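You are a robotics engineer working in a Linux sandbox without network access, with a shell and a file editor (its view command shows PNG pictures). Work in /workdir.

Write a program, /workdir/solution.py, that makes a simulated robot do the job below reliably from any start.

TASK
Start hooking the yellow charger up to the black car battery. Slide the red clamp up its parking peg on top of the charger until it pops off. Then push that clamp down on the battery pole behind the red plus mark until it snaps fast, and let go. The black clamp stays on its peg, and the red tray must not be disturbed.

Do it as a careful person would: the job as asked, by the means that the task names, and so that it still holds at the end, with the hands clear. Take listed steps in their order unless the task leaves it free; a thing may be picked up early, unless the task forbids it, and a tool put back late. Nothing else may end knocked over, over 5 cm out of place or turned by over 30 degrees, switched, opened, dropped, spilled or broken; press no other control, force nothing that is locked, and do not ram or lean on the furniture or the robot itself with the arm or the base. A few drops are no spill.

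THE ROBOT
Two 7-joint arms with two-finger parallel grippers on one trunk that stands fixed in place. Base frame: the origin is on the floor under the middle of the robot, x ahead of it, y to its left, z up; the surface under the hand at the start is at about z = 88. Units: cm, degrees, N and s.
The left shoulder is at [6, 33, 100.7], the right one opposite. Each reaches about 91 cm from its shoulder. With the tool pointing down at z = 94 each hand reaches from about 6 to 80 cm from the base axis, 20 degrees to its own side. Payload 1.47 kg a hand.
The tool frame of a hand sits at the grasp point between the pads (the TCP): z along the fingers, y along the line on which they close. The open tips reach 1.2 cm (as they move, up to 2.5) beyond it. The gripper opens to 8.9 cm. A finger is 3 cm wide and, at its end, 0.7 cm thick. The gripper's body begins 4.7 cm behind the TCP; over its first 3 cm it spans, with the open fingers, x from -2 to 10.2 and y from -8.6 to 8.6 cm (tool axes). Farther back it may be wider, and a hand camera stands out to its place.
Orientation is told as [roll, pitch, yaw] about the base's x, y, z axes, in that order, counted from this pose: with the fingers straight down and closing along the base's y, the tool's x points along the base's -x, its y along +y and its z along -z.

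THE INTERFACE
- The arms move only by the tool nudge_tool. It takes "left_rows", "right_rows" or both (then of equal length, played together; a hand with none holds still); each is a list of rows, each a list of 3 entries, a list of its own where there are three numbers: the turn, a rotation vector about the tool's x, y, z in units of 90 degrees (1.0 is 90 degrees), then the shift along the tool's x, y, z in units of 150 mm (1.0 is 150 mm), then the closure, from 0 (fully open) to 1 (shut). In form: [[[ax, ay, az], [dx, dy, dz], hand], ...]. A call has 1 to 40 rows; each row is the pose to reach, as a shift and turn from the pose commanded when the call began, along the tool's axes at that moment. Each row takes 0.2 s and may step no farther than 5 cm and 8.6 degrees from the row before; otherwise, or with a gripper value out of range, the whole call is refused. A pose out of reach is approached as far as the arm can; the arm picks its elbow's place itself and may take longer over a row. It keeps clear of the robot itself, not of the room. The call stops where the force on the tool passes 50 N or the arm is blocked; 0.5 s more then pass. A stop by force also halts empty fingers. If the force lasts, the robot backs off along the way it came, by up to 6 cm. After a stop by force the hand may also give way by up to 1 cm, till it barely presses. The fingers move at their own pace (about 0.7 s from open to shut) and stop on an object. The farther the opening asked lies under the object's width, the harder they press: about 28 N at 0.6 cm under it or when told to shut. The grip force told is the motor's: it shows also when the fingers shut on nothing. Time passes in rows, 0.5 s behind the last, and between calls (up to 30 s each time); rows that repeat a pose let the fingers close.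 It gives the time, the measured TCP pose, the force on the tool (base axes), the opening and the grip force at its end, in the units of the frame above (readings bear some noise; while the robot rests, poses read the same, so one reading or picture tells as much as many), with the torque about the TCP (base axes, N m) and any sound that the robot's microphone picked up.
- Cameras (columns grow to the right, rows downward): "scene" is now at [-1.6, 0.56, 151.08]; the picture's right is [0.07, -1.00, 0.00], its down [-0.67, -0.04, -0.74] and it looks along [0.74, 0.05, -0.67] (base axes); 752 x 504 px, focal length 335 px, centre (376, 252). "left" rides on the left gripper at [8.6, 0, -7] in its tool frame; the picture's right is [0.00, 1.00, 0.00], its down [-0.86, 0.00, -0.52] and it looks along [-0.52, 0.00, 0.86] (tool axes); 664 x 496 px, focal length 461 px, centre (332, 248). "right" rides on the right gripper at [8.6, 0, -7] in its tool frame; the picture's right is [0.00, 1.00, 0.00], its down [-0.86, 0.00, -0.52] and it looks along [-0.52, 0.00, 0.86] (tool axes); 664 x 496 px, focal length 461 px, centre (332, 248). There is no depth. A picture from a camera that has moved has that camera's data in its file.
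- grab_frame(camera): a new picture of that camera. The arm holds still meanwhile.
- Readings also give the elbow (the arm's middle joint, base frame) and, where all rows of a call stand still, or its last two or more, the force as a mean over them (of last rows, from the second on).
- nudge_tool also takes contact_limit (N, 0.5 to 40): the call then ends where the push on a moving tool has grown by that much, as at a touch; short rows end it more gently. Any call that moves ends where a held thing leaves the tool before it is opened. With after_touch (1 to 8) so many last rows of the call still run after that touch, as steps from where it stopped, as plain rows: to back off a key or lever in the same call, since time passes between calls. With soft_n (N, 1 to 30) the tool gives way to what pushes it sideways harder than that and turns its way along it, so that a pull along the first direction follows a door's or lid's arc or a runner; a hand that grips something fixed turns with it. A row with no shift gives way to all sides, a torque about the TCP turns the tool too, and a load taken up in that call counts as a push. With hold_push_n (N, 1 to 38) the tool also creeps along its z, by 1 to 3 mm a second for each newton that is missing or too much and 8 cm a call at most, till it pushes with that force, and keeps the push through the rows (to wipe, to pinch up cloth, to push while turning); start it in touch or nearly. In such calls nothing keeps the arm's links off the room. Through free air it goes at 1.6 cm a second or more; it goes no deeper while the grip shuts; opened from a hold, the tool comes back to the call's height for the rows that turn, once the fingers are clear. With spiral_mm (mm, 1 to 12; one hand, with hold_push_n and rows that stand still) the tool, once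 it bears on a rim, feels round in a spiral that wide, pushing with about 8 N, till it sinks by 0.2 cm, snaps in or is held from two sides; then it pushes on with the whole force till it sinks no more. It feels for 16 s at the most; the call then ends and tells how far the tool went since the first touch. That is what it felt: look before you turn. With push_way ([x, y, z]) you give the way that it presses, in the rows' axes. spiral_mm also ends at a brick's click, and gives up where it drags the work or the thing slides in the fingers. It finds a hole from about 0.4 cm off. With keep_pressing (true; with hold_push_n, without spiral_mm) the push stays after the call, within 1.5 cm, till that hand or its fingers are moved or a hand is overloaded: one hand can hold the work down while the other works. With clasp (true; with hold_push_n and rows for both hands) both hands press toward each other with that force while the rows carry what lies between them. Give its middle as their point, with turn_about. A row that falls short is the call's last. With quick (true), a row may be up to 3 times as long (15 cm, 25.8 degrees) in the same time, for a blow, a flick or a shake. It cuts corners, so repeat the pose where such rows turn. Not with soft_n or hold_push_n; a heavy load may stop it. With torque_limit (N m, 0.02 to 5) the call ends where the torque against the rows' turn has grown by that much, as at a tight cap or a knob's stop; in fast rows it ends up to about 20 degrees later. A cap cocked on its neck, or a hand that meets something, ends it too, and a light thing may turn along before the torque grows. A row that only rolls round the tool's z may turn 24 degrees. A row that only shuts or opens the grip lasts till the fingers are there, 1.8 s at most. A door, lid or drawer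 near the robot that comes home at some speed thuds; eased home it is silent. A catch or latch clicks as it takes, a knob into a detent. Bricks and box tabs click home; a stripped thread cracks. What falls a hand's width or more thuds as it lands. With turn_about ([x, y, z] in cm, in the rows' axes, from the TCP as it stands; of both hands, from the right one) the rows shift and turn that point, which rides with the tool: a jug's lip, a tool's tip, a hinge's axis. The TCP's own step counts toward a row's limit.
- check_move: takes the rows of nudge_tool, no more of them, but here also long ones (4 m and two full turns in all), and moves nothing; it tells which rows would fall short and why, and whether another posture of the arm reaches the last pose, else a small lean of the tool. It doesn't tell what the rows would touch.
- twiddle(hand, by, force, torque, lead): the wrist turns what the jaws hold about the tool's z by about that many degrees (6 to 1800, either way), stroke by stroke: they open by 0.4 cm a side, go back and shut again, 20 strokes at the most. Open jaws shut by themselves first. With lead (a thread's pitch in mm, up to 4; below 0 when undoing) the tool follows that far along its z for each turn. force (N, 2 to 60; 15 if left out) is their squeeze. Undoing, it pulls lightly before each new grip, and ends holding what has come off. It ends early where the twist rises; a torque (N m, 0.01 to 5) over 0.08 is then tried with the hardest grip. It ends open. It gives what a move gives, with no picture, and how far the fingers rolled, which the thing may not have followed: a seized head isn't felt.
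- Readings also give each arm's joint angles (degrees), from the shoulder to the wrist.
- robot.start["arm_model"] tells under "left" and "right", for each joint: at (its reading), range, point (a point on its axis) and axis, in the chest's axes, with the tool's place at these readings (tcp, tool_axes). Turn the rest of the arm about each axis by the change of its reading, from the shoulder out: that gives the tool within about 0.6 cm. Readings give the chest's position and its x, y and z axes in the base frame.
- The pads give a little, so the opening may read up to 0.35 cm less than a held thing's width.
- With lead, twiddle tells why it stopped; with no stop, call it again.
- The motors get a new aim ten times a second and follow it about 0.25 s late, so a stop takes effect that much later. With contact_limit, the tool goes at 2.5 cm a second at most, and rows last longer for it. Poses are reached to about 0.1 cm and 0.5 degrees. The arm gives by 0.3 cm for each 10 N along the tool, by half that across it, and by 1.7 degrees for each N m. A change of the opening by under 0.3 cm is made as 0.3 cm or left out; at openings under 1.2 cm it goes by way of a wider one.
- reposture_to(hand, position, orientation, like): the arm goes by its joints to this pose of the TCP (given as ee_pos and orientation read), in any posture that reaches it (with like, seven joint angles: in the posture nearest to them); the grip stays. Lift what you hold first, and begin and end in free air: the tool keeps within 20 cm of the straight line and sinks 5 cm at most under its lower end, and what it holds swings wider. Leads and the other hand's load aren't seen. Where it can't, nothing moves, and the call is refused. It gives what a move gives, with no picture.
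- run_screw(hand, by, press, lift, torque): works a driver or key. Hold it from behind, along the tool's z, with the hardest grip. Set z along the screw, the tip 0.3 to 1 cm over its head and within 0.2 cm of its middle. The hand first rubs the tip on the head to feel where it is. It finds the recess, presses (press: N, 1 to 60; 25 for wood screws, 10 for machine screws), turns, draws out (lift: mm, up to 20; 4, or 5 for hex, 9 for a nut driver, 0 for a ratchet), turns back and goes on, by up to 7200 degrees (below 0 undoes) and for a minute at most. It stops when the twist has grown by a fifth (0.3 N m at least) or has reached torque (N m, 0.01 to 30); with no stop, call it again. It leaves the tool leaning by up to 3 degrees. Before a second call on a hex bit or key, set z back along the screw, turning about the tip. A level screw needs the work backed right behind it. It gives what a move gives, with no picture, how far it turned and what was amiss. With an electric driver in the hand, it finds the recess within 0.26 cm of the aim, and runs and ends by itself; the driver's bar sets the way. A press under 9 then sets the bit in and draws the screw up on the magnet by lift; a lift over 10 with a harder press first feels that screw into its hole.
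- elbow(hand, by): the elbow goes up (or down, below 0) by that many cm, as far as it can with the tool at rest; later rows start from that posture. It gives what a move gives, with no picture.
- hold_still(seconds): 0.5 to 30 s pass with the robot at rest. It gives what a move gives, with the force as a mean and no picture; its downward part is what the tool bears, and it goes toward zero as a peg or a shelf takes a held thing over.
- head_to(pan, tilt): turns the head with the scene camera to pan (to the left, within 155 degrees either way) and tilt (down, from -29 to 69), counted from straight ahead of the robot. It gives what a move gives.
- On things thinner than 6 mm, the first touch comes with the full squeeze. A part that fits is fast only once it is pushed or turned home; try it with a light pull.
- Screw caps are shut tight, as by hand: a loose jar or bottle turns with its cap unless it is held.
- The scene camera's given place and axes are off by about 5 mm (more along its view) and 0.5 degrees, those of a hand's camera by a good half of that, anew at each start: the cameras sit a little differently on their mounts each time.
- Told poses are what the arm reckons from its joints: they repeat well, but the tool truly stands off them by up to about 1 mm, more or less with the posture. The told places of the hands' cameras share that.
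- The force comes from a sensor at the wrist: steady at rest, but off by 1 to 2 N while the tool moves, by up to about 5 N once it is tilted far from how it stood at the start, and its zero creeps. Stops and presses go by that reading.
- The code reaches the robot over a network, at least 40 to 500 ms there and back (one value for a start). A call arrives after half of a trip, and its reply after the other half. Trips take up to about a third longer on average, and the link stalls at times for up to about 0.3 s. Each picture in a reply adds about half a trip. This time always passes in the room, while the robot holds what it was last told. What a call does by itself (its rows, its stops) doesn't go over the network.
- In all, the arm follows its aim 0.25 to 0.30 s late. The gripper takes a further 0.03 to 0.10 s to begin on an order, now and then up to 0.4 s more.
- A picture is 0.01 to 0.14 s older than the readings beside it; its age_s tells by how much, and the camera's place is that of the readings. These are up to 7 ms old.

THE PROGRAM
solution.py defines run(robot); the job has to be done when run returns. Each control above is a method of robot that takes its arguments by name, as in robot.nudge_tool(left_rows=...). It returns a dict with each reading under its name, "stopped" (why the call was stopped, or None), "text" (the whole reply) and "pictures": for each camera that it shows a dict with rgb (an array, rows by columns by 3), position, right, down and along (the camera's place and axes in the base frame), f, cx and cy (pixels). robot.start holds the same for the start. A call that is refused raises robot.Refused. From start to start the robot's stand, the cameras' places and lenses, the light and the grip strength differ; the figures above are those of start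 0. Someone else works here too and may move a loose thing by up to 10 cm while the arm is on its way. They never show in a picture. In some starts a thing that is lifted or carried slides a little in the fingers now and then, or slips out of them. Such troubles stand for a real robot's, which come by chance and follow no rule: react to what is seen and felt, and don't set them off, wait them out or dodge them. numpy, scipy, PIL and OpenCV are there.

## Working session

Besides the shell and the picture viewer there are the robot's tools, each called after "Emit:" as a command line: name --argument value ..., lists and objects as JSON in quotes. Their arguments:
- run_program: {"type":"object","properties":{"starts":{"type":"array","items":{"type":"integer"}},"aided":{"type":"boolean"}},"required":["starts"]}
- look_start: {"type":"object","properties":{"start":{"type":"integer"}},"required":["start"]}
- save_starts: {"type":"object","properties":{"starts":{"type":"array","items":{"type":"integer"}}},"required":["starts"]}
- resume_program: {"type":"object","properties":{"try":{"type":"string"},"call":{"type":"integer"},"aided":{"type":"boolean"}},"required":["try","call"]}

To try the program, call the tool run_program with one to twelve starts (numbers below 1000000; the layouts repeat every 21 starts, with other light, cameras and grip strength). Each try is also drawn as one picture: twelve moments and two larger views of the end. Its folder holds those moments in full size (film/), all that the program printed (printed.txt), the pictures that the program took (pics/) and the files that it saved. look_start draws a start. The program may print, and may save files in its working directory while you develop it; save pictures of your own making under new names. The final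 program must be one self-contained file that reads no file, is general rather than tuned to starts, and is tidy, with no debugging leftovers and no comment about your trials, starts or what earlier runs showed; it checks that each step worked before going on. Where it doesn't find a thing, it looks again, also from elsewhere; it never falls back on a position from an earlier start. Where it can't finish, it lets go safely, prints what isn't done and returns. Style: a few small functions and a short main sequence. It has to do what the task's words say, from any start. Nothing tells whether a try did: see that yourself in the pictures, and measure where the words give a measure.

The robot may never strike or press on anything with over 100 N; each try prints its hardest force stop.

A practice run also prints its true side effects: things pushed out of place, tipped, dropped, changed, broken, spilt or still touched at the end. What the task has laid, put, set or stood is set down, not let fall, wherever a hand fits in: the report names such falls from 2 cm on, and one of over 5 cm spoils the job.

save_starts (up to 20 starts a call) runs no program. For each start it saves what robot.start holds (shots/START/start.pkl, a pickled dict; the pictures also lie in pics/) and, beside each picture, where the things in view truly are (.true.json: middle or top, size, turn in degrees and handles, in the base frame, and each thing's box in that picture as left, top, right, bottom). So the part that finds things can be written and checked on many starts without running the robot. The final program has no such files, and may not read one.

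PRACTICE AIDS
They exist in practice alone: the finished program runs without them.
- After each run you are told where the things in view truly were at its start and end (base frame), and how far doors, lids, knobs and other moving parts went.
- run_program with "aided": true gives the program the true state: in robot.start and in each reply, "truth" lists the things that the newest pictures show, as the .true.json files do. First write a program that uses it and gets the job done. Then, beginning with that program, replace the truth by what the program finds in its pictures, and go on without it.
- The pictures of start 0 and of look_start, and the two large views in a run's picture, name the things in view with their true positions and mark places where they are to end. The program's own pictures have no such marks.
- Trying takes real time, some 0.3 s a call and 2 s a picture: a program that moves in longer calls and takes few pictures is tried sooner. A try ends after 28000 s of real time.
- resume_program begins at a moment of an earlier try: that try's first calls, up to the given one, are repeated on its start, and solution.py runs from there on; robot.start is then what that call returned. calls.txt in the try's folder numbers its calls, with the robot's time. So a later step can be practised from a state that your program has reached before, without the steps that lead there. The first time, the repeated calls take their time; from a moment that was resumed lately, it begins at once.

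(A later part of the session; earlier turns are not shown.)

Emit:
run_program --starts '[86,87,88,89,90,91,92,93,94,95,96,97]'

```text
start 86: the program ran to its end; ended at 97 s after 45 calls; force stops 0; side effects: none; picture: runs/048_start86/film.png
truly, at the start (base frame, cm): plus clamp peg middle [79.6, 17.0, 108.0], turned -90.0 degrees; battery plus pole middle [68.6, -16.0, 106.5], turned -90.0 degrees; minus clamp middle [79.6, 9.0, 113.3], turned -90.0 degrees; parts tray middle [42.6, 37.0, 89.5], turned -86.0 degrees
truly, at the end (base frame, cm): plus clamp peg middle [79.6, 17.0, 108.0], turned -90.0 degrees; battery plus pole middle [68.6, -16.0, 106.5], turned -90.0 degrees; minus clamp middle [79.6, 9.0, 113.3], turned -90.0 degrees; parts tray middle [42.6, 37.0, 89.5], turned -86.0 degrees; plus lead middle [67.7, -13.4, 109.5]; plus clamp middle [68.6, -16.0, 111.8], turned -115.0 degrees; minus lead middle [82.1, -3.1, 112.9]; load test key middle [67.7, 11.0, 94.2], slid to -0.0 (shut 0.0, open 0.4); charger mode switch middle [68.0, 29.0, 97.5], turned to 0.0 degrees (shut 0.0, open 120.0); spray can middle [80.9, -37.3, 157.7], turned -86.0 degrees; spray can middle [80.9, -45.6, 157.7], turned -93.0 degrees; spray can middle [80.3, -28.4, 157.7], turned -90.0 degrees
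truly, parts that move: charger mode switch turns from 0 (shut) to 120 (open) degrees: 0 at the start, 0 to 0 on the way, 0 at the end; load test key slides from 0 (shut) to 4 (open) mm: -0 at the start, -0 to -0 on the way, -0 at the end; ignition key slides from 0 (shut) to 4 (open) mm: -0 at the start, -0 to -0 on the way, -0 at the end
The red clamp is fast on the plus pole.

start 87: the program ran to its end; ended at 82 s after 43 calls; force stops 0; side effects: none; picture: runs/048_start87/film.png
truly, at the start (base frame, cm): plus clamp peg middle [79.6, 12.0, 108.0], turned -90.0 degrees; battery plus pole middle [68.6, -21.0, 106.5], turned -90.0 degrees; minus clamp middle [79.6, 4.0, 113.3], turned -90.0 degrees; parts tray middle [42.6, 32.0, 89.5], turned -86.0 degrees; chamber air valve middle [59.0, 60.4, 101.8], turned to -0.0 degrees (shut 0.0, open 90.0)
truly, at the end (base frame, cm): plus clamp peg middle [79.6, 12.0, 108.0], turned -90.0 degrees; battery plus pole middle [68.6, -21.0, 106.5], turned -90.0 degrees; minus clamp middle [79.6, 4.0, 113.3], turned -90.0 degrees; parts tray middle [42.6, 32.0, 89.5], turned -86.0 degrees; plus lead middle [67.6, -18.3, 109.4]; plus clamp middle [68.6, -21.0, 111.8], turned -114.0 degrees; minus lead middle [82.1, -8.1, 112.9]; load test key middle [67.7, 6.0, 94.2], slid to -0.0 (shut 0.0, open 0.4); charger mode switch middle [68.0, 24.0, 97.5], turned to 0.0 degrees (shut 0.0, open 120.0)
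truly, parts that move: chamber air valve turns from 0 (shut) to 90 (open) degrees: -0 at the start, -0 to -0 on the way, -0 at the end; charger mode switch turns from 0 (shut) to 120 (open) degrees: 0 at the start, 0 to 0 on the way, 0 at the end; load test key slides from 0 (shut) to 4 (open) mm: -0 at the start, -0 to -0 on the way, -0 at the end; ignition key slides from 0 (shut) to 4 (open) mm: -0 at the start, -0 to -0 on the way, -0 at the end
The red clamp is fast on the plus pole.

start 88: the program ran to its end; ended at 105 s after 49 calls; force stops 0; side effects: none; picture: runs/048_start88/film.png
truly, at the start (base frame, cm): plus clamp peg middle [84.6, 17.0, 108.0], turned -90.0 degrees; battery plus pole middle [73.6, -16.0, 106.5], turned -90.0 degrees; minus clamp middle [84.6, 9.0, 113.3], turned -90.0 degrees; parts tray middle [47.6, 37.0, 89.5], turned -86.0 degrees
truly, at the end (base frame, cm): plus clamp peg middle [84.6, 17.0, 108.0], turned -90.0 degrees; battery plus pole middle [73.6, -16.0, 106.5], turned -90.0 degrees; minus clamp middle [84.6, 9.0, 113.3], turned -90.0 degrees; parts tray middle [47.6, 37.0, 89.5], turned -86.0 degrees; plus lead middle [72.8, -13.5, 109.5]; plus clamp middle [73.6, -16.0, 111.8], turned -114.0 degrees; minus lead middle [87.1, -3.1, 112.9]; charger mode switch middle [73.0, 29.0, 97.5], turned to 0.0 degrees (shut 0.0, open 120.0); spray can middle [85.9, -37.3, 157.7], turned -86.0 degrees; spray can middle [85.4, -28.4, 157.7], turned -90.0 degrees
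truly, parts that move: charger mode switch turns from 0 (shut) to 120 (open) degrees: 0 at the start, 0 to 0 on the way, 0 at the end; load test key slides from 0 (shut) to 4 (open) mm: -0 at the start, -0 to -0 on the way, -0 at the end
The red clamp is fast on the plus pole.

start 89: the program ran to its end; ended at 92 s after 43 calls; force stops 0; side effects: none; picture: runs/048_start89/film.png
truly, at the start (base frame, cm): plus clamp peg middle [79.6, 17.0, 108.0], turned -90.0 degrees; battery plus pole middle [68.6, -16.0, 106.5], turned -90.0 degrees; minus clamp middle [79.6, 9.0, 113.3], turned -90.0 degrees; parts tray middle [42.6, 37.0, 89.5], turned -86.0 degrees
truly, at the end (base frame, cm): plus clamp peg middle [79.6, 17.0, 108.0], turned -90.0 degrees; battery plus pole middle [68.6, -16.0, 106.5], turned -90.0 degrees; minus clamp middle [79.6, 9.0, 113.3], turned -90.0 degrees; parts tray middle [42.6, 37.0, 89.5], turned -86.0 degrees; plus lead middle [67.8, -13.4, 109.5]; plus clamp middle [68.6, -16.0, 111.8], turned -115.0 degrees; minus lead middle [82.1, -3.1, 112.9]; load test key middle [67.7, 11.0, 94.2], slid to -0.0 (shut 0.0, open 0.4); charger mode switch middle [68.0, 29.0, 97.5], turned to 0.0 degrees (shut 0.0, open 120.0)
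truly, parts that move: charger mode switch turns from 0 (shut) to 120 (open) degrees: 0 at the start, 0 to 0 on the way, 0 at the end; load test key slides from 0 (shut) to 4 (open) mm: -0 at the start, -0 to -0 on the way, -0 at the end; ignition key slides from 0 (shut) to 4 (open) mm: -0 at the start, -0 to -0 on the way, -0 at the end
The red clamp is fast on the plus pole.

start 90: the program ran to its end; ended at 87 s after 44 calls; force stops 0; side effects: none; picture: runs/048_start90/film.png
truly, at the start (base frame, cm): plus clamp peg middle [79.6, 12.0, 108.0], turned -90.0 degrees; battery plus pole middle [68.6, -21.0, 106.5], turned -90.0 degrees; minus clamp middle [79.6, 4.0, 113.3], turned -90.0 degrees; parts tray middle [42.6, 32.0, 89.5], turned -86.0 degrees
truly, at the end (base frame, cm): plus clamp peg middle [79.6, 12.0, 108.0], turned -90.0 degrees; battery plus pole middle [68.6, -21.0, 106.5], turned -90.0 degrees; minus clamp middle [79.6, 4.0, 113.3], turned -90.0 degrees; parts tray middle [42.6, 32.0, 89.5], turned -86.0 degrees; plus lead middle [67.5, -18.3, 109.4]; plus clamp middle [68.6, -21.0, 111.8], turned -115.0 degrees; minus lead middle [82.1, -8.1, 112.9]; charger mode switch middle [68.0, 24.0, 97.5], turned to 0.0 degrees (shut 0.0, open 120.0)
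truly, parts that move: charger mode switch turns from 0 (shut) to 120 (open) degrees: 0 at the start, 0 to 0 on the way, 0 at the end; load test key slides from 0 (shut) to 4 (open) mm: -0 at the start, -0 to -0 on the way, -0 at the end; ignition key slides from 0 (shut) to 4 (open) mm: -0 at the start, -0 to -0 on the way, -0 at the end; chamber air valve turns from 0 (shut) to 90 (open) degrees: -0 at the start, -0 to -0 on the way, -0 at the end
The red clamp is fast on the plus pole.

start 91: the program ran to its end; ended at 87 s after 46 calls; force stops 0; side effects: none; picture: runs/048_start91/film.png
truly, at the start (base frame, cm): plus clamp peg middle [84.6, 17.0, 108.0], turned -90.0 degrees; battery plus pole middle [73.6, -16.0, 106.5], turned -90.0 degrees; minus clamp middle [84.6, 9.0, 113.3], turned -90.0 degrees; parts tray middle [47.6, 37.0, 89.5], turned -86.0 degrees
truly, at the end (base frame, cm): plus clamp peg middle [84.6, 17.0, 108.0], turned -90.0 degrees; battery plus pole middle [73.6, -16.0, 106.5], turned -90.0 degrees; minus clamp middle [84.6, 9.0, 113.3], turned -90.0 degrees; parts tray middle [47.6, 37.0, 89.5], turned -86.0 degrees; plus lead middle [72.5, -13.3, 109.4]; plus clamp middle [73.6, -16.0, 111.8], turned -115.0 degrees; minus lead middle [87.1, -3.1, 112.9]; charger mode switch middle [73.0, 29.0, 97.5], turned to 0.0 degrees (shut 0.0, open 120.0); spray can middle [85.3, -28.4, 157.7], turned -90.0 degrees
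truly, parts that move: charger mode switch turns from 0 (shut) to 120 (open) degrees: 0 at the start, 0 to 0 on the way, 0 at the end; load test key slides from 0 (shut) to 4 (open) mm: -0 at the start, -0 to -0 on the way, -0 at the end
The red clamp is fast on the plus pole.

start 92: the program ran to its end; ended at 87 s after 43 calls; force stops 0; side effects: none; picture: runs/048_start92/film.png
truly, at the start (base frame, cm): plus clamp peg middle [79.6, 17.0, 108.0], turned -90.0 degrees; battery plus pole middle [68.6, -16.0, 106.5], turned -90.0 degrees; minus clamp middle [79.6, 9.0, 113.3], turned -90.0 degrees; parts tray middle [42.6, 37.0, 89.5], turned -86.0 degrees
truly, at the end (base frame, cm): plus clamp peg middle [79.6, 17.0, 108.0], turned -90.0 degrees; battery plus pole middle [68.6, -16.0, 106.5], turned -90.0 degrees; minus clamp middle [79.6, 9.0, 113.3], turned -90.0 degrees; parts tray middle [42.6, 37.0, 89.5], turned -86.0 degrees; plus lead middle [67.8, -13.5, 109.5]; plus clamp middle [68.6, -16.0, 111.8], turned -115.0 degrees; minus lead middle [82.1, -3.1, 112.9]; load test key middle [67.7, 11.0, 94.2], slid to -0.0 (shut 0.0, open 0.4); charger mode switch middle [68.0, 29.0, 97.5], turned to 0.0 degrees (shut 0.0, open 120.0)
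truly, parts that move: charger mode switch turns from 0 (shut) to 120 (open) degrees: 0 at the start, 0 to 0 on the way, 0 at the end; load test key slides from 0 (shut) to 4 (open) mm: -0 at the start, -0 to -0 on the way, -0 at the end; ignition key slides from 0 (shut) to 4 (open) mm: -0 at the start, -0 to -0 on the way, -0 at the end
The red clamp is fast on the plus pole.

start 93: the program ran to its end; ended at 98 s after 43 calls; force stops 0; side effects: none; picture: runs/048_start93/film.png
truly, at the start (base frame, cm): plus clamp peg middle [79.6, 12.0, 108.0], turned -90.0 degrees; battery plus pole middle [68.6, -21.0, 106.5], turned -90.0 degrees; minus clamp middle [79.6, 4.0, 113.3], turned -90.0 degrees; parts tray middle [42.6, 32.0, 89.5], turned -86.0 degrees; chamber air valve middle [59.0, 60.4, 101.8], turned to -0.0 degrees (shut 0.0, open 90.0)
truly, at the end (base frame, cm): plus clamp peg middle [79.6, 12.0, 108.0], turned -90.0 degrees; battery plus pole middle [68.6, -21.0, 106.5], turned -90.0 degrees; minus clamp middle [79.6, 4.0, 113.3], turned -90.0 degrees; parts tray middle [42.6, 32.0, 89.5], turned -86.0 degrees; plus lead middle [67.5, -18.3, 109.4]; plus clamp middle [68.6, -21.0, 111.8], turned -115.0 degrees; minus lead middle [82.1, -8.1, 112.9]; load test key middle [67.7, 6.0, 94.2], slid to -0.0 (shut 0.0, open 0.4); charger mode switch middle [68.0, 24.0, 97.5], turned to 0.0 degrees (shut 0.0, open 120.0); spray can middle [80.9, -42.3, 157.7], turned -86.0 degrees; spray can middle [80.9, -50.5, 157.7], turned -93.0 degrees; spray can middle [80.4, -33.4, 157.7], turned -90.0 degrees
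truly, parts that move: chamber air valve turns from 0 (shut) to 90 (open) degrees: -0 at the start, -0 to -0 on the way, -0 at the end; charger mode switch turns from 0 (shut) to 120 (open) degrees: 0 at the start, 0 to 0 on the way, 0 at the end; load test key slides from 0 (shut) to 4 (open) mm: -0 at the start, -0 to -0 on the way, -0 at the end
The red clamp is fast on the plus pole.

start 94: the program ran to its end; ended at 94 s after 44 calls; force stops 0; side effects: none; picture: runs/048_start94/film.png
truly, at the start (base frame, cm): plus clamp peg middle [84.6, 17.0, 108.0], turned -90.0 degrees; battery plus pole middle [73.6, -16.0, 106.5], turned -90.0 degrees; minus clamp middle [84.6, 9.0, 113.3], turned -90.0 degrees; parts tray middle [47.6, 37.0, 89.5], turned -86.0 degrees
truly, at the end (base frame, cm): plus clamp peg middle [84.6, 17.0, 108.0], turned -90.0 degrees; battery plus pole middle [73.6, -16.0, 106.5], turned -90.0 degrees; minus clamp middle [84.6, 9.0, 113.3], turned -90.0 degrees; parts tray middle [47.6, 37.0, 89.5], turned -86.0 degrees; plus lead middle [72.5, -13.3, 109.4]; plus clamp middle [73.6, -16.0, 111.8], turned -115.0 degrees; minus lead middle [87.1, -3.1, 112.9]; load test key middle [72.7, 11.0, 94.2], slid to -0.0 (shut 0.0, open 0.4); charger mode switch middle [73.0, 29.0, 97.5], turned to 0.0 degrees (shut 0.0, open 120.0)
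truly, parts that move: charger mode switch turns from 0 (shut) to 120 (open) degrees: 0 at the start, 0 to 0 on the way, 0 at the end; load test key slides from 0 (shut) to 4 (open) mm: -0 at the start, -0 to -0 on the way, -0 at the end; ignition key slides from 0 (shut) to 4 (open) mm: -0 at the start, -0 to -0 on the way, -0 at the end
The red clamp is fast on the plus pole.

start 95: the program ran to its end; ended at 85 s after 48 calls; force stops 0; side effects: none; picture: runs/048_start95/film.png
truly, at the start (base frame, cm): plus clamp peg middle [79.6, 17.0, 108.0], turned -90.0 degrees; battery plus pole middle [68.6, -16.0, 106.5], turned -90.0 degrees; minus clamp middle [79.6, 9.0, 113.3], turned -90.0 degrees; parts tray middle [42.6, 37.0, 89.5], turned -86.0 degrees
truly, at the end (base frame, cm): plus clamp peg middle [79.6, 17.0, 108.0], turned -90.0 degrees; battery plus pole middle [68.6, -16.0, 106.5], turned -90.0 degrees; minus clamp middle [79.6, 9.0, 113.3], turned -90.0 degrees; parts tray middle [42.6, 37.0, 89.5], turned -86.0 degrees; plus lead middle [67.7, -13.4, 109.5]; plus clamp middle [68.6, -16.0, 111.8], turned -115.0 degrees; minus lead middle [82.1, -3.1, 112.9]; load test key middle [67.7, 11.0, 94.2], slid to -0.0 (shut 0.0, open 0.4); charger mode switch middle [68.0, 29.0, 97.5], turned to 0.0 degrees (shut 0.0, open 120.0)
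truly, parts that move: charger mode switch turns from 0 (shut) to 120 (open) degrees: 0 at the start, 0 to 0 on the way, 0 at the end; load test key slides from 0 (shut) to 4 (open) mm: -0 at the start, -0 to -0 on the way, -0 at the end; ignition key slides from 0 (shut) to 4 (open) mm: -0 at the start, -0 to -0 on the way, -0 at the end
The red clamp is fast on the plus pole.

start 96: the program ran to its end; ended at 85 s after 45 calls; force stops 0; side effects: none; picture: runs/048_start96/film.png
truly, at the start (base frame, cm): plus clamp peg middle [84.6, 17.0, 108.0], turned -90.0 degrees; battery plus pole middle [73.6, -16.0, 106.5], turned -90.0 degrees; minus clamp middle [84.6, 9.0, 113.3], turned -90.0 degrees; parts tray middle [47.6, 37.0, 89.5], turned -86.0 degrees
truly, at the end (base frame, cm): plus clamp peg middle [84.6, 17.0, 108.0], turned -90.0 degrees; battery plus pole middle [73.6, -16.0, 106.5], turned -90.0 degrees; minus clamp middle [84.6, 9.0, 113.3], turned -90.0 degrees; parts tray middle [47.6, 37.0, 89.5], turned -86.0 degrees; plus lead middle [72.6, -13.3, 109.5]; plus clamp middle [73.6, -16.0, 111.8], turned -114.0 degrees; minus lead middle [87.1, -3.1, 112.9]; load test key middle [72.7, 11.0, 94.2], slid to -0.0 (shut 0.0, open 0.4); charger mode switch middle [73.0, 29.0, 97.5], turned to 0.0 degrees (shut 0.0, open 120.0); spray can middle [85.9, -45.6, 157.7], turned -93.0 degrees; spray can middle [85.9, -37.3, 157.7], turned -86.0 degrees; spray can middle [85.3, -28.4, 157.7], turned -90.0 degrees
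truly, parts that move: charger mode switch turns from 0 (shut) to 120 (open) degrees: 0 at the start, 0 to 0 on the way, 0 at the end; load test key slides from 0 (shut) to 4 (open) mm: -0 at the start, -0 to -0 on the way, -0 at the end; ignition key slides from 0 (shut) to 4 (open) mm: -0 at the start, -0 to -0 on the way, -0 at the end
The red clamp is fast on the plus pole.

start 97: the program ran to its end; ended at 82 s after 45 calls; force stops 0; side effects: none; picture: runs/048_start97/film.png
truly, at the start (base frame, cm): plus clamp peg middle [79.6, 17.0, 108.0], turned -90.0 degrees; battery plus pole middle [68.6, -16.0, 106.5], turned -90.0 degrees; minus clamp middle [79.6, 9.0, 113.3], turned -90.0 degrees; parts tray middle [42.6, 37.0, 89.5], turned -86.0 degrees
truly, at the end (base frame, cm): plus clamp peg middle [79.6, 17.0, 108.0], turned -90.0 degrees; battery plus pole middle [68.6, -16.0, 106.5], turned -90.0 degrees; minus clamp middle [79.6, 9.0, 113.3], turned -90.0 degrees; parts tray middle [42.6, 37.0, 89.5], turned -86.0 degrees; plus lead middle [67.8, -13.4, 109.4]; plus clamp middle [68.6, -16.0, 111.8], turned -114.0 degrees; minus lead middle [82.1, -3.1, 112.9]; load test key middle [67.7, 11.0, 94.2], slid to -0.0 (shut 0.0, open 0.4); charger mode switch middle [68.0, 29.0, 97.5], turned to 0.0 degrees (shut 0.0, open 120.0)
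truly, parts that move: charger mode switch turns from 0 (shut) to 120 (open) degrees: 0 at the start, 0 to 0 on the way, 0 at the end; load test key slides from 0 (shut) to 4 (open) mm: -0 at the start, -0 to -0 on the way, -0 at the end; ignition key slides from 0 (shut) to 4 (open) mm: -0 at the start, -0 to -0 on the way, -0 at the end
The red clamp is fast on the plus pole.
```

```bash
cd /workdir && md5sum solution.py && wc -l solution.py && ls runs | tail -40 && ls runs/048_start97 && cat runs/048_start97/printed.txt
```

```text
15d10dabb0deb4089d3e7601f471fbc5  solution.py
560 solution.py
045_start2
045_start23
045_start3
045_start4
046_start74
046_start75
046_start76
046_start77
046_start78
046_start79
046_start80
046_start81
046_start82
046_start83
046_start84
046_start85
047_start1003
047_start123456
047_start20517
047_start250001
047_start33390
047_start391842
047_start48211
047_start500500
047_start674309
047_start77777
047_start812345
047_start999983
048_start86
048_start87
048_start88
048_start89
048_start90
048_start91
048_start92
048_start93
048_start94
048_start95
048_start96
048_start97
calls.txt
film
film.png
pics
printed.txt
solution.py
The red clamp is fast on the plus pole.
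```

```bash
cd /workdir && cat solution.py
```

```text
"""Pulls the charger's red clamp off its parking peg and snaps it onto the battery's plus pole.

The left hand, held level, does the work; the right hand's camera watches the pole from the side.
Lengths are in cm, angles in degrees and forces in N, in the robot's base frame.
"""
import itertools
import re
import warnings

import cv2
import numpy as np
from scipy.optimize import least_squares
from scipy.spatial.transform import Rotation

UP = np.array([0.0, 0.0, 1.0])

# Shapes of the parts, in cm. A clamp's place is the middle of its collar's underside, a pole's the middle of its top.
COLLAR_RADIUS, COLLAR_HEIGHT, COLLAR_BEVEL = 1.44, 2.0, 0.2
CLAMP_LENGTH, HANDLE_WIDTH, HANDLE_DEPTH, HANDLE_ROUNDING = 8.3, 2.58, 1.7, 0.4
POLE_RADIUS, POLE_HEIGHT, POLE_CHAMFER = 0.9, 2.0, 0.2


# ---------------------------------------------------------------- geometry

def unit(vector):
    return vector / np.linalg.norm(vector)


def turned(axis, degrees):
    return Rotation.from_rotvec(unit(axis) * degrees, degrees=True).as_matrix()


def project(picture, points):
    offset = np.asarray(points) - picture["position"]
    depth = np.maximum(offset @ picture["along"], 0.1)
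    return np.stack([picture["cx"] + picture["f"] * (offset @ picture["right"]) / depth,
                     picture["cy"] + picture["f"] * (offset @ picture["down"]) / depth], -1)


def ray(picture, pixel):
    way = (picture["along"] * picture["f"] + picture["right"] * (pixel[0] - picture["cx"])
           + picture["down"] * (pixel[1] - picture["cy"]))
    return picture["position"], unit(way)


def meet(rays):
    """The point nearest to all rays, and the most by which one misses it."""
    across = [np.eye(3) - np.outer(way, way) for _, way in rays]
    point = np.linalg.lstsq(sum(across), sum(a @ eye for a, (eye, _) in zip(across, rays)), rcond=None)[0]
    return point, max(np.linalg.norm(a @ (point - eye)) for a, (eye, _) in zip(across, rays))


# ---------------------------------------------------------------- finding things by colour

def colours(picture):
    """Masks of the red, copper, yellow and dark pixels."""
    hsv = cv2.cvtColor(cv2.GaussianBlur(picture["rgb"], (0, 0), 0.8), cv2.COLOR_RGB2HSV).astype(float)
    hue, strength, light = (hsv[..., 0] * 2 + 180) % 360 - 180, hsv[..., 1] / 255, hsv[..., 2]
    vivid = (strength > 0.55) & (light > 50)
    return {"red": vivid & (hue > -20) & (hue < 10),
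            "copper": vivid & (strength > 0.7) & (hue >= 10) & (hue < 27),
            "yellow": vivid & (strength > 0.65) & (hue >= 33) & (hue < 65),
            "dark": (strength < 0.4) & (light < 135)}


def blobs(mask, least):
    """Each connected patch of at least so many pixels, as (its own mask, its middle)."""
    count, labels, stats, middles = cv2.connectedComponentsWithStats(mask.astype(np.uint8))
    return [(labels == i, middles[i]) for i in range(1, count) if stats[i, cv2.CC_STAT_AREA] >= least]


def surroundings(blob, near, far):
    distance = cv2.distanceTransform((~blob).astype(np.uint8), cv2.DIST_L2, 3)
    return (distance > near) & (distance <= far)


def spot_collars(picture):
    """Pixels of copper collars that have a red handle on them."""
    masks = colours(picture)
    copper = cv2.morphologyEx(masks["copper"].astype(np.uint8), cv2.MORPH_OPEN, np.ones((5, 5), np.uint8))
    red = cv2.morphologyEx(masks["red"].astype(np.uint8), cv2.MORPH_OPEN, np.ones((9, 9), np.uint8)) > 0
    spots = []
    for blob, middle in blobs(copper, 80):
        beside = surroundings(blob, 0, 0.7 * np.sqrt(blob.sum()))
        if 0.2 < red[beside].sum() / blob.sum() < 1:
            spots.append(middle)
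    return spots


def spot_plus_marks(picture):
    """Pixels of red crosses on a dark ground; a cross fills less of its ellipse than a round button does."""
    masks = colours(picture)
    redness = picture["rgb"][..., 0] - picture["rgb"][..., 1:].mean(2)
    spots = []
    for blob, middle in blobs(masks["red"] | masks["copper"], 25):
        if blob.sum() > 2000 or masks["dark"][surroundings(blob, 4, 9)].mean() < 0.9:
            continue
        points = np.argwhere(surroundings(blob, -1, 2) & (redness > 0.55 * redness[blob].max()))
        narrow, wide = np.linalg.eigvalsh(np.cov(points.T, bias=True))
        if wide < 8 * narrow and len(points) < 0.92 * 4 * np.pi * np.sqrt(narrow * wide):
            spots.append(middle)
    return spots


def agreed_point(sightings):
    """The point on which sightings from different places agree, or None. A sighting is a ray."""
    best, most = None, 1
    for pair in itertools.combinations(sightings, 2):
        point, miss = meet(pair)
        ahead = all(8 < (point - eye) @ way < 90 for eye, way in pair)
        if ahead and miss < 0.6 and pair[0][1] @ pair[1][1] < np.cos(np.radians(12)):
            backers = [(eye, way) for eye, way in sightings if np.linalg.norm(np.cross(point - eye, way)) < 1.2]
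            if len(backers) > most:
                best, most = meet(backers)[0], len(backers)
    return best


def middle_of_fingers(picture):
    """The column about which the open fingers, low in a hand camera's picture, mirror each other."""
    light = np.log(cv2.GaussianBlur(picture["rgb"].astype(np.float32).max(2), (0, 0), 1.5) + 10)
    slope = np.tanh(8 * np.gradient(light[round(picture["cy"] + 0.2 * picture["f"]):], axis=1))
    slope[:, np.abs(np.arange(slope.shape[1]) - picture["cx"]) < 0.2 * picture["f"]] = 0
    likeness = -sum(np.convolve(row, row) for row in slope)
    columns = np.arange(len(likeness)) / 2
    near = np.abs(columns - picture["cx"]) < 0.06 * picture["f"]
    return columns[near][likeness[near].argmax()]


# ---------------------------------------------------------------- fitting outlines

def clamp_image(picture):
    """High where the picture is red or copper."""
    rgb = cv2.GaussianBlur(picture["rgb"].astype(np.float32), (0, 0), 0.6)
    redness = (rgb[..., 0] - 1.5 * rgb[..., 1]) / (rgb[..., 0] + 20)
    return cv2.GaussianBlur(np.clip(redness, 0.1, 0.35) * 4, (0, 0), 1.5)


def pole_image(picture):
    """High where the picture is dark."""
    return -3 * np.log(cv2.GaussianBlur(picture["rgb"].astype(np.float32).mean(2), (0, 0), 1.0) + 10)


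def silhouette(picture, place, points):
    """Those of a convex part's points that make its outline, clockwise in the picture."""
    return points[cv2.convexHull(project(picture, place + points).astype(np.float32), returnPoints=False)[:, 0]]


def clamp_outlines(picture, place, axes):
    """Outlines of the collar and the handle; the axes run along the clamp, across its width and through its depth."""
    angles = np.linspace(0, 2 * np.pi, 32, endpoint=False) + 0.01
    ring = np.c_[0 * angles, np.cos(angles), np.sin(angles)]
    core = np.sign(ring) * (np.array([0, HANDLE_WIDTH, HANDLE_DEPTH]) / 2 - HANDLE_ROUNDING)
    collar = [COLLAR_RADIUS * ring + [height, 0, 0] for height in (COLLAR_BEVEL, COLLAR_HEIGHT)]
    handle = [core + share * HANDLE_ROUNDING * ring + [height, 0, 0]
              for share, height in ((1, COLLAR_HEIGHT), (1, CLAMP_LENGTH - HANDLE_ROUNDING), (0.3, CLAMP_LENGTH))]
    return [silhouette(picture, place, np.vstack(part) @ axes.T) for part in (collar, handle)]


def pole_outlines(picture, place):
    """Outline of the pole's dark flank, under its bright rim."""
    toward = unit((picture["position"] - place) * [1, 1, 0])
    angles = np.linspace(-np.pi / 2, np.pi / 2, 13)[:, None]
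    arc = POLE_RADIUS * (np.cos(angles) * toward + np.sin(angles) * np.cross(UP, toward))
    return [np.vstack([arc - POLE_CHAMFER * UP, arc[::-1] - (POLE_HEIGHT - POLE_CHAMFER) * UP])]


def edge_scores(picture, image, outlines, places):
    """For each place, how clearly the image is higher inside the outlines than outside (1 at best)."""
    points, normals = [], []
    for outline in outlines:
        for start, end in zip(outline, np.roll(outline, -1, 0)):
            steps = max(1, round(np.linalg.norm(end - start) / 0.25))
            along = unit(np.diff(project(picture, places.mean(0) + [start, end]), axis=0)[0])
            points += [start + (end - start) * (i + 0.5) / steps for i in range(steps)]
            normals += [[along[1], -along[0]]] * steps
    pixels = project(picture, places[:, None] + np.array(points))
    inside, outside = (cv2.remap(image, (pixels + side * np.array(normals)).astype(np.float32), None,
                                 cv2.INTER_LINEAR, borderMode=cv2.BORDER_REPLICATE) for side in (-2, 2))
    return np.tanh(inside - outside).mean(1)


def grid(middle, first, second, reach, step):
    ticks = np.arange(-reach, reach + step / 2, step)
    return (middle + ticks[:, None, None] * first + ticks[None, :, None] * second).reshape(-1, 3)


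def best_place(picture, image, outlines_at, guess, plane, reach):
    """The best fit within reach of the guess, in a plane given by two directions: (score, place)."""
    for reach, step in ((reach, 0.1), (0.2, 0.02)):
        places = grid(guess, *plane, reach, step)
        scores = edge_scores(picture, image, outlines_at(guess), places)
        guess = places[scores.argmax()]
    return scores.max(), guess


def fit_pole(picture, guess, plane, reach):
    return best_place(picture, pole_image(picture), lambda at: pole_outlines(picture, at), guess, plane, reach)


def fit_clamp(picture, guess, axes, plane, reach):
    return best_place(picture, clamp_image(picture), lambda at: clamp_outlines(picture, at, axes), guess, plane, reach)


def fit_held_clamp(picture, jaws, axes, twist):
    """Like fit_clamp, for a clamp that may have slid and swung between flat jaws: (score, place, lean in degrees)."""
    def fit(lean):
        along, _, across = (turned(axes[:, 1], lean) @ axes).T
        leaning = turned(axes[:, 1], lean) @ turned(UP, twist) @ axes
        score, place = fit_clamp(picture, jaws - 6 * along, leaning, (along, across / 2), 3.4)
        return score - abs(lean) / 1000, place, lean  # a slight lean is likelier than a strong one

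    rough = max(map(fit, range(-40, 41, 4)), key=lambda found: found[0])[2]
    return max(map(fit, rough + np.arange(-3, 3.1, 0.75)), key=lambda found: found[0])


# ---------------------------------------------------------------- the arms

FINGERS_DOWN = np.diag([-1.0, 1.0, -1.0])
POSTURES = {"left": np.array([20.0, 20, 0, 110, 0, -30, 0]),  # joint angles that keep the elbows off the bench
            "right": np.array([-20.0, -45, 22, 142, 128, 20, -112])}
OPEN, AJAR, SHUT = 0.0, 0.42, 1.0
FULL_OPENING, FINGER_RANGE = 8.9, 11  # the open jaws' width, and their tips' distance from the hand's camera
GRIP_HEIGHT = 4.2  # of the jaws above the clamp's underside
GRIP_PITCH = 10  # the fingers point down by this much, which keeps the gripper's body off the housings
POLE_YAW = -25  # heading of the left hand at the battery
STIFFNESS = 8.5  # N of push for each cm that a level hand is sent down against something firm


class Unfinished(Exception):
    """The job cannot be taken any further."""


def heading(yaw, pitch=0):
    """Tool axes with the camera on top and the fingers ahead, turned left by yaw and down by pitch."""
    level = np.array([[0.0, 0, 1], [0, -1, 0], [1, 0, 0]])
    return turned(UP, yaw) @ turned(np.array([0.0, 1, 0]), pitch) @ level


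class Hand:
    """One arm, with its latest readings."""

    def __init__(self, robot, side):
        self.robot, self.side, self.closure, self.last_sound = robot, side, OPEN, None
        self.read(robot.start)

    def read(self, reply):
        self.place = np.array(reply[self.side + "_ee_pos"])
        angles = reply[self.side + "_orientation"]
        self.axes = Rotation.from_euler("xyz", angles, degrees=True).as_matrix() @ FINGERS_DOWN
        self.force = np.array(reply[self.side + "_ft_force"])
        self.width = reply[self.side + "_grip_width"]
        self.stopped = reply["stopped"]
        heard = " ".join(line for line in reply["text"].splitlines() if line.startswith("heard"))
        self.last_sound = [self.last_sound, *re.findall("pop|snap", heard)][-1]

    def look(self):
        return self.robot.grab_frame(camera=self.side)["pictures"][self.side]

    def shift(self, way, turn=(0, 0, 0), step=2.0, rest=1, **options):
        """Goes straight on from the commanded pose, by way (base axes) and turn (degrees about the tool's axes)."""
        way, turn = self.axes.T @ way, np.array(turn)
        count = int(np.clip(np.ceil(max(np.linalg.norm(way) / step, np.linalg.norm(turn) / 5)), 1, 40 - rest))
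        shares = np.minimum(1, np.arange(1, count + rest + 1) / count)
        rows = [[(share * turn / 90).tolist(), (share * way / 15).tolist(), self.closure] for share in shares]
        self.read(self.robot.nudge_tool(**{self.side + "_rows": rows}, **options))

    def go(self, place, axes=None, **options):
        turn = np.zeros(3) if axes is None else Rotation.from_matrix(self.axes.T @ axes).as_rotvec(degrees=True)
        self.shift(place - self.place, turn, **options)

    def jaws(self, closure):
        self.closure = closure
        self.shift(np.zeros(3), rest=4)

    def grip(self):
        """Shuts the jaws bit by bit while the hand gives way, so that it centres itself on the handle."""
        widths = np.repeat(HANDLE_WIDTH + np.array([0.7, 0.37, 0.04, -0.3, -0.65]), [3, 3, 6, 4, 2])
        self.closure = SHUT
        rows = [[[0, 0, 0], [0, 0, 0], closure] for closure in [*(1 - widths / FULL_OPENING).tolist(), SHUT, SHUT]]
        self.read(self.robot.nudge_tool(**{self.side + "_rows": rows}, soft_n=1))

    def solve(self, place, axes, like):
        """Joint angles near the given ones that reach the pose, or None."""
        model = self.robot.start["arm_model"][self.side]
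        chest, chest_axes = np.array(self.robot.start["chest position"]), np.array(self.robot.start["chest axes"]).T

        def misfit(angles):
            tool, tool_axes = np.array(model["tcp"]), np.array(model["tool_axes"]).T
            for angle, at, point, axis in reversed(list(zip(angles, model["at"], model["point"], model["axis"]))):
                swing = turned(np.array(axis), angle - at)
                tool, tool_axes = swing @ (tool - point) + point, swing @ tool_axes
            twist = Rotation.from_matrix(chest_axes @ tool_axes @ axes.T).as_rotvec()
            return np.r_[chest + chest_axes @ tool - place, 20 * twist, 0.002 * (angles - like)]

        result = least_squares(misfit, like, bounds=np.array(model["range"]).T + [[2], [-2]])
        return result.x if np.abs(result.fun[:6]).max() < 0.2 else None

    def reposture(self, place, axes):
        """Swings through free air to the pose, with the elbow up; tells whether it got there."""
        angles = self.solve(np.array(place), axes, POSTURES[self.side])
        if angles is None:
            return False
        with warnings.catch_warnings(action="ignore"):  # a level hand has many equally good sets of angles
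            orientation = Rotation.from_matrix(axes @ FINGERS_DOWN).as_euler("xyz", degrees=True)
        try:
            self.read(self.robot.reposture_to(hand=self.side, position=[float(c) for c in place],
                                              orientation=orientation.tolist(), like=angles.tolist()))
        except self.robot.Refused:
            return False
        return np.linalg.norm(self.place - place) < 1


# ---------------------------------------------------------------- looking

def survey(left, right):
    """Rough places of the red clamp's collar and of the plus mark, from as many lookouts as it takes."""
    lookouts = [(right, (50, -26, 124), 15), (left, (54, 22, 124), -12), (left, (54, -3, 122), -32),
                (left, (54, 4, 122), 0), (right, (52, -36, 122), 25), (left, (54, 34, 128), -10),
                (right, (52, -40, 124), -10), (left, (48, 14, 130), -30), (right, (50, -23, 126), 5),
                (left, (52, 24, 130), 20)]
    collars, marks = [], []
    for hand, place, yaw in lookouts:
        if hand.reposture(place, heading(yaw)):
            picture = hand.look()
            collars += [ray(picture, spot) for spot in spot_collars(picture)]
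            marks += [ray(picture, spot) for spot in spot_plus_marks(picture)]
        collar, mark = agreed_point(collars), agreed_point(marks)
        if collar is not None and mark is not None:
            return collar, mark
    raise Unfinished("the red clamp or the plus mark was not found")


def measure(hand, guess, yaw, fit, least):
    """Triangulates an upright part from close up; fit(picture, guess) gives its score and place in one picture."""
    up, side, ahead = heading(yaw).T
    pictures = []
    for back, aside, height in ((12, -5, 8), (9, 4, 7), (8, -2, 9), (14, 2, 10), (10, 0, 6)):
        hand.go(guess - back * ahead + aside * side + height * up, heading(yaw, GRIP_PITCH))
        picture = hand.look()
        if fit(picture, guess)[0] > least:
            pictures.append(picture)
        if len(pictures) >= 2:
            place = guess
            for _ in range(3):
                place, miss = meet([ray(p, project(p, fit(p, place)[1])) for p in pictures])
            if miss < 0.3:
                return place
    return None


def measure_pole(left, mark):
    """The top of the pole behind the plus mark."""
    _, side, ahead = heading(0).T
    guess = mark + 4 * ahead + POLE_HEIGHT * UP
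    pole = measure(left, guess, POLE_YAW, lambda picture, at: fit_pole(picture, at, (side, ahead), 5), 0.4)
    if pole is None:
        raise Unfinished("no pole was found behind the plus mark")
    return pole


def measure_parked_clamp(left, collar):
    """The underside of the clamp; off its peg it may lean a little."""
    up, side, ahead = heading(0).T

    def fit(picture, at):
        fits = [fit_clamp(picture, at, turned(ahead, lean) @ heading(0), (up, side), 2.5) for lean in (0, -10, 10)]
        return max(fits, key=lambda found: found[0])

    clamp = measure(left, collar - COLLAR_HEIGHT / 2 * up, 0, fit, 0.15)
    if clamp is None:
        raise Unfinished("the red clamp was not found standing on the charger")
    return clamp


def watch_pole(right, pole):
    """Sets the right camera square to the left hand's jaws; returns by how much it sees things displaced there."""
    up, _, ahead = heading(POLE_YAW).T
    for swing, back, height in ((90, 20, 7), (80, 21, 9), (100, 22, 11)):
        axes = heading(POLE_YAW + swing)
        right.go(pole - back * axes[:, 2] + height * up, axes)
        score, seen = fit_pole(right.look(), pole, (up, ahead), 2)
        if score > 0.4:
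            return seen - pole
    raise Unfinished("the plus pole could not be seen from the side")


# ---------------------------------------------------------------- the steps

def holds_clamp(hand):
    return hand.closure == SHUT and 0.8 * HANDLE_DEPTH < hand.width < 2.4 * COLLAR_RADIUS


def pull_off_peg(left, collar):
    """Grips the handle and slides it up until it pops; returns how far to the right the left camera sees things."""
    _, side, ahead = heading(0).T
    if not left.reposture(collar - 15 * ahead + 10 * UP, heading(0, GRIP_PITCH)):
        raise Unfinished("the red clamp is out of reach")
    for higher in (0, 0.7, 1.4):
        clamp = measure_parked_clamp(left, collar)
        picture = left.look()
        squint = (middle_of_fingers(picture) - picture["cx"]) / picture["f"] * FINGER_RANGE
        grip = clamp + (GRIP_HEIGHT + higher) * UP + 0.3 * ahead - squint * side
        left.closure = AJAR
        left.go(grip - 7 * ahead, heading(0, GRIP_PITCH))
        left.go(grip, step=0.7, contact_limit=5)
        if not left.stopped:
            left.go(grip)
            left.grip()
        if holds_clamp(left):
            squint, free = (clamp - left.place) @ side, left.force
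            left.shift(5 * UP, step=0.25)
            if left.last_sound == "pop" or (holds_clamp(left) and np.linalg.norm(left.force - free) < 4):
                return squint
            left.go(grip, step=0.5, contact_limit=5)
        left.jaws(AJAR)
        left.shift(-9 * ahead)
        left.jaws(OPEN)
    raise Unfinished("the red clamp did not come off its peg")


def carry_to_pole(left, pole):
    """Draws the clamp back past the black one, and carries it high so that the lead trails ahead of the knuckles."""
    _, _, ahead = heading(0).T
    for place, yaw in ((left.place - 9 * ahead + 3 * UP, -5), (pole + (GRIP_HEIGHT + 12) * UP, POLE_YAW),
                       (pole + (GRIP_HEIGHT + 4) * UP, POLE_YAW)):
        if holds_clamp(left):
            left.go(place, heading(yaw, GRIP_PITCH))
    return holds_clamp(left)


def straighten(left, right, pole, displaced):
    """Turns the hand until the clamp hangs upright over the pole; returns the way from the jaws to its underside."""
    axes = heading(POLE_YAW)
    for _ in range(4):
        if not holds_clamp(left):
            break
        twist = 0 if left.width > (HANDLE_WIDTH + HANDLE_DEPTH) / 2 else 90
        score, seen, lean = fit_held_clamp(right.look(), left.place + displaced, axes, twist)
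        if score < 0.15:
            left.shift(2 * UP)
            continue
        hang = seen - displaced - left.place
        if abs(lean) <= 2:
            return hang
        upright = turned(axes[:, 1], -lean)
        hang = upright @ hang
        left.go(pole + 4 * UP - hang, upright @ left.axes)
    return None


def press_home(left, free):
    """Pushes straight down, ever harder, until the clamp snaps, then takes the load off; free is the unloaded force."""
    spot, axes = left.place, left.axes
    for _ in range(14):
        load = (left.force - free) @ UP
        if left.last_sound == "snap" or load > 37:
            break
        stroke = 0.4 if load < 21 else (39 - load) / STIFFNESS  # short strokes stall under a heavy load
        left.go(np.r_[spot[:2], left.place[2] - stroke], axes, step=0.25)
        if left.stopped:
            break
    for _ in range(8):
        if (left.force - free) @ UP > 3:
            left.go(left.place + (left.force - free) / [80, 80, 18], axes, step=0.4)
    return left.last_sound == "snap"


def push_on_pole(left, right, pole, displaced):
    """Sets the clamp on the pole and pushes it home, trying close around the measured spot if it won't take."""
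    _, side, ahead = heading(POLE_YAW).T
    for aside, beyond in ((0, 0), (0.3, 0), (-0.3, 0), (0, 0.3), (0, -0.3), (0, 0), (0.55, 0), (-0.55, 0)):
        hang = straighten(left, right, pole, displaced)
        if hang is None:
            return False
        seat = pole + aside * side + beyond * ahead - hang
        left.go(seat + 2 * UP, step=1)
        left.go(seat + 1 * UP, step=0.3)
        free = left.force
        left.go(seat - 1.2 * UP, step=0.15, contact_limit=4)
        if left.stopped and press_home(left, free):
            return True
        left.shift(4 * UP, step=1)
    return False


def let_go(left, pole):
    """Opens, backs off the handle and leaves the lead's loop by its open side, so that no knuckle hooks it."""
    up, side, ahead = heading(POLE_YAW).T
    left.jaws(AJAR)
    left.go(pole + GRIP_HEIGHT * up - 5 * ahead, heading(POLE_YAW, GRIP_PITCH), step=0.7)
    left.shift(-2 * ahead - 9 * side + 4 * up, step=1)
    for _ in range(3):
        start = left.place
        left.shift(-12 * ahead + 3 * up, step=0.5, contact_limit=4)
        if not left.stopped:
            return
        left.go(start - 4 * side + 3 * up, step=1)


def set_aside(left, peg):
    """Stands the clamp, held or dangling from the hand by its lead, on the charger beside its peg, and backs off."""
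    up, side, ahead = heading(0).T
    spot = peg - 7 * side + 2 * ahead - POLE_HEIGHT * up
    for _ in range(3):
        left.go(np.r_[left.place[:2], spot[2] + 18])
        left.go(spot - 11 * ahead + 18 * up, heading(0, GRIP_PITCH), step=1.2)
        left.go(spot + 18 * up, step=1, rest=5)
        left.go(spot + (GRIP_HEIGHT - 1) * up, step=0.4, contact_limit=6)
        if holds_clamp(left):
            left.jaws(OPEN)
        else:
            left.shift(0.8 * up)
            left.jaws(OPEN)
            left.shift(2.5 * side, step=0.5)  # brings the lead out from behind the right pad
        left.shift(-20 * ahead, step=0.6, contact_limit=6)
        if spot_collars(left.look()):
            return


def stands_on_pole(right, pole, displaced):
    """Whether the right camera sees the clamp upright on the pole."""
    axes = heading(POLE_YAW)
    for _ in range(3):
        score, seen = fit_clamp(right.look(), pole + displaced, axes, axes.T[::2], 2)
        height, _, depth = (seen - displaced - pole) @ axes
        if score > 0.2 and abs(height) < 1.2 and abs(depth) < 0.7:
            return True
        right.shift(-2 * axes[:, 2] + UP)
    return False


def hook_up(left, right):
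    """Peg to pole; a clamp that slips or won't snap is stood on the charger and taken afresh."""
    collar, mark = survey(left, right)
    peg = collar - COLLAR_HEIGHT / 2 * UP
    for _ in range(3):
        pole = measure_pole(left, mark)
        displaced = watch_pole(right, pole)
        squint = pull_off_peg(left, collar)
        pole = pole - squint * heading(POLE_YAW)[:, 1]
        if carry_to_pole(left, pole) and push_on_pole(left, right, pole, displaced):
            let_go(left, pole)
        if left.last_sound == "snap":
            break
        set_aside(left, peg)
        collar, mark = survey(left, right)
        if np.linalg.norm(collar - peg) > 16:
            raise Unfinished("the red clamp has fallen")
    if left.last_sound != "snap" or not stands_on_pole(right, pole, displaced):
        raise Unfinished("it was not heard to snap and seen to stand there")
    right.shift(-8 * right.axes[:, 2] + 8 * UP)


def run(robot):
    left, right = Hand(robot, "left"), Hand(robot, "right")
    try:
        hook_up(left, right)
        print("The red clamp is fast on the plus pole.")
    except (Unfinished, robot.Refused) as trouble:
        print(f"Not done: the red clamp is not known to be fast on the plus pole, as {trouble}.")
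```

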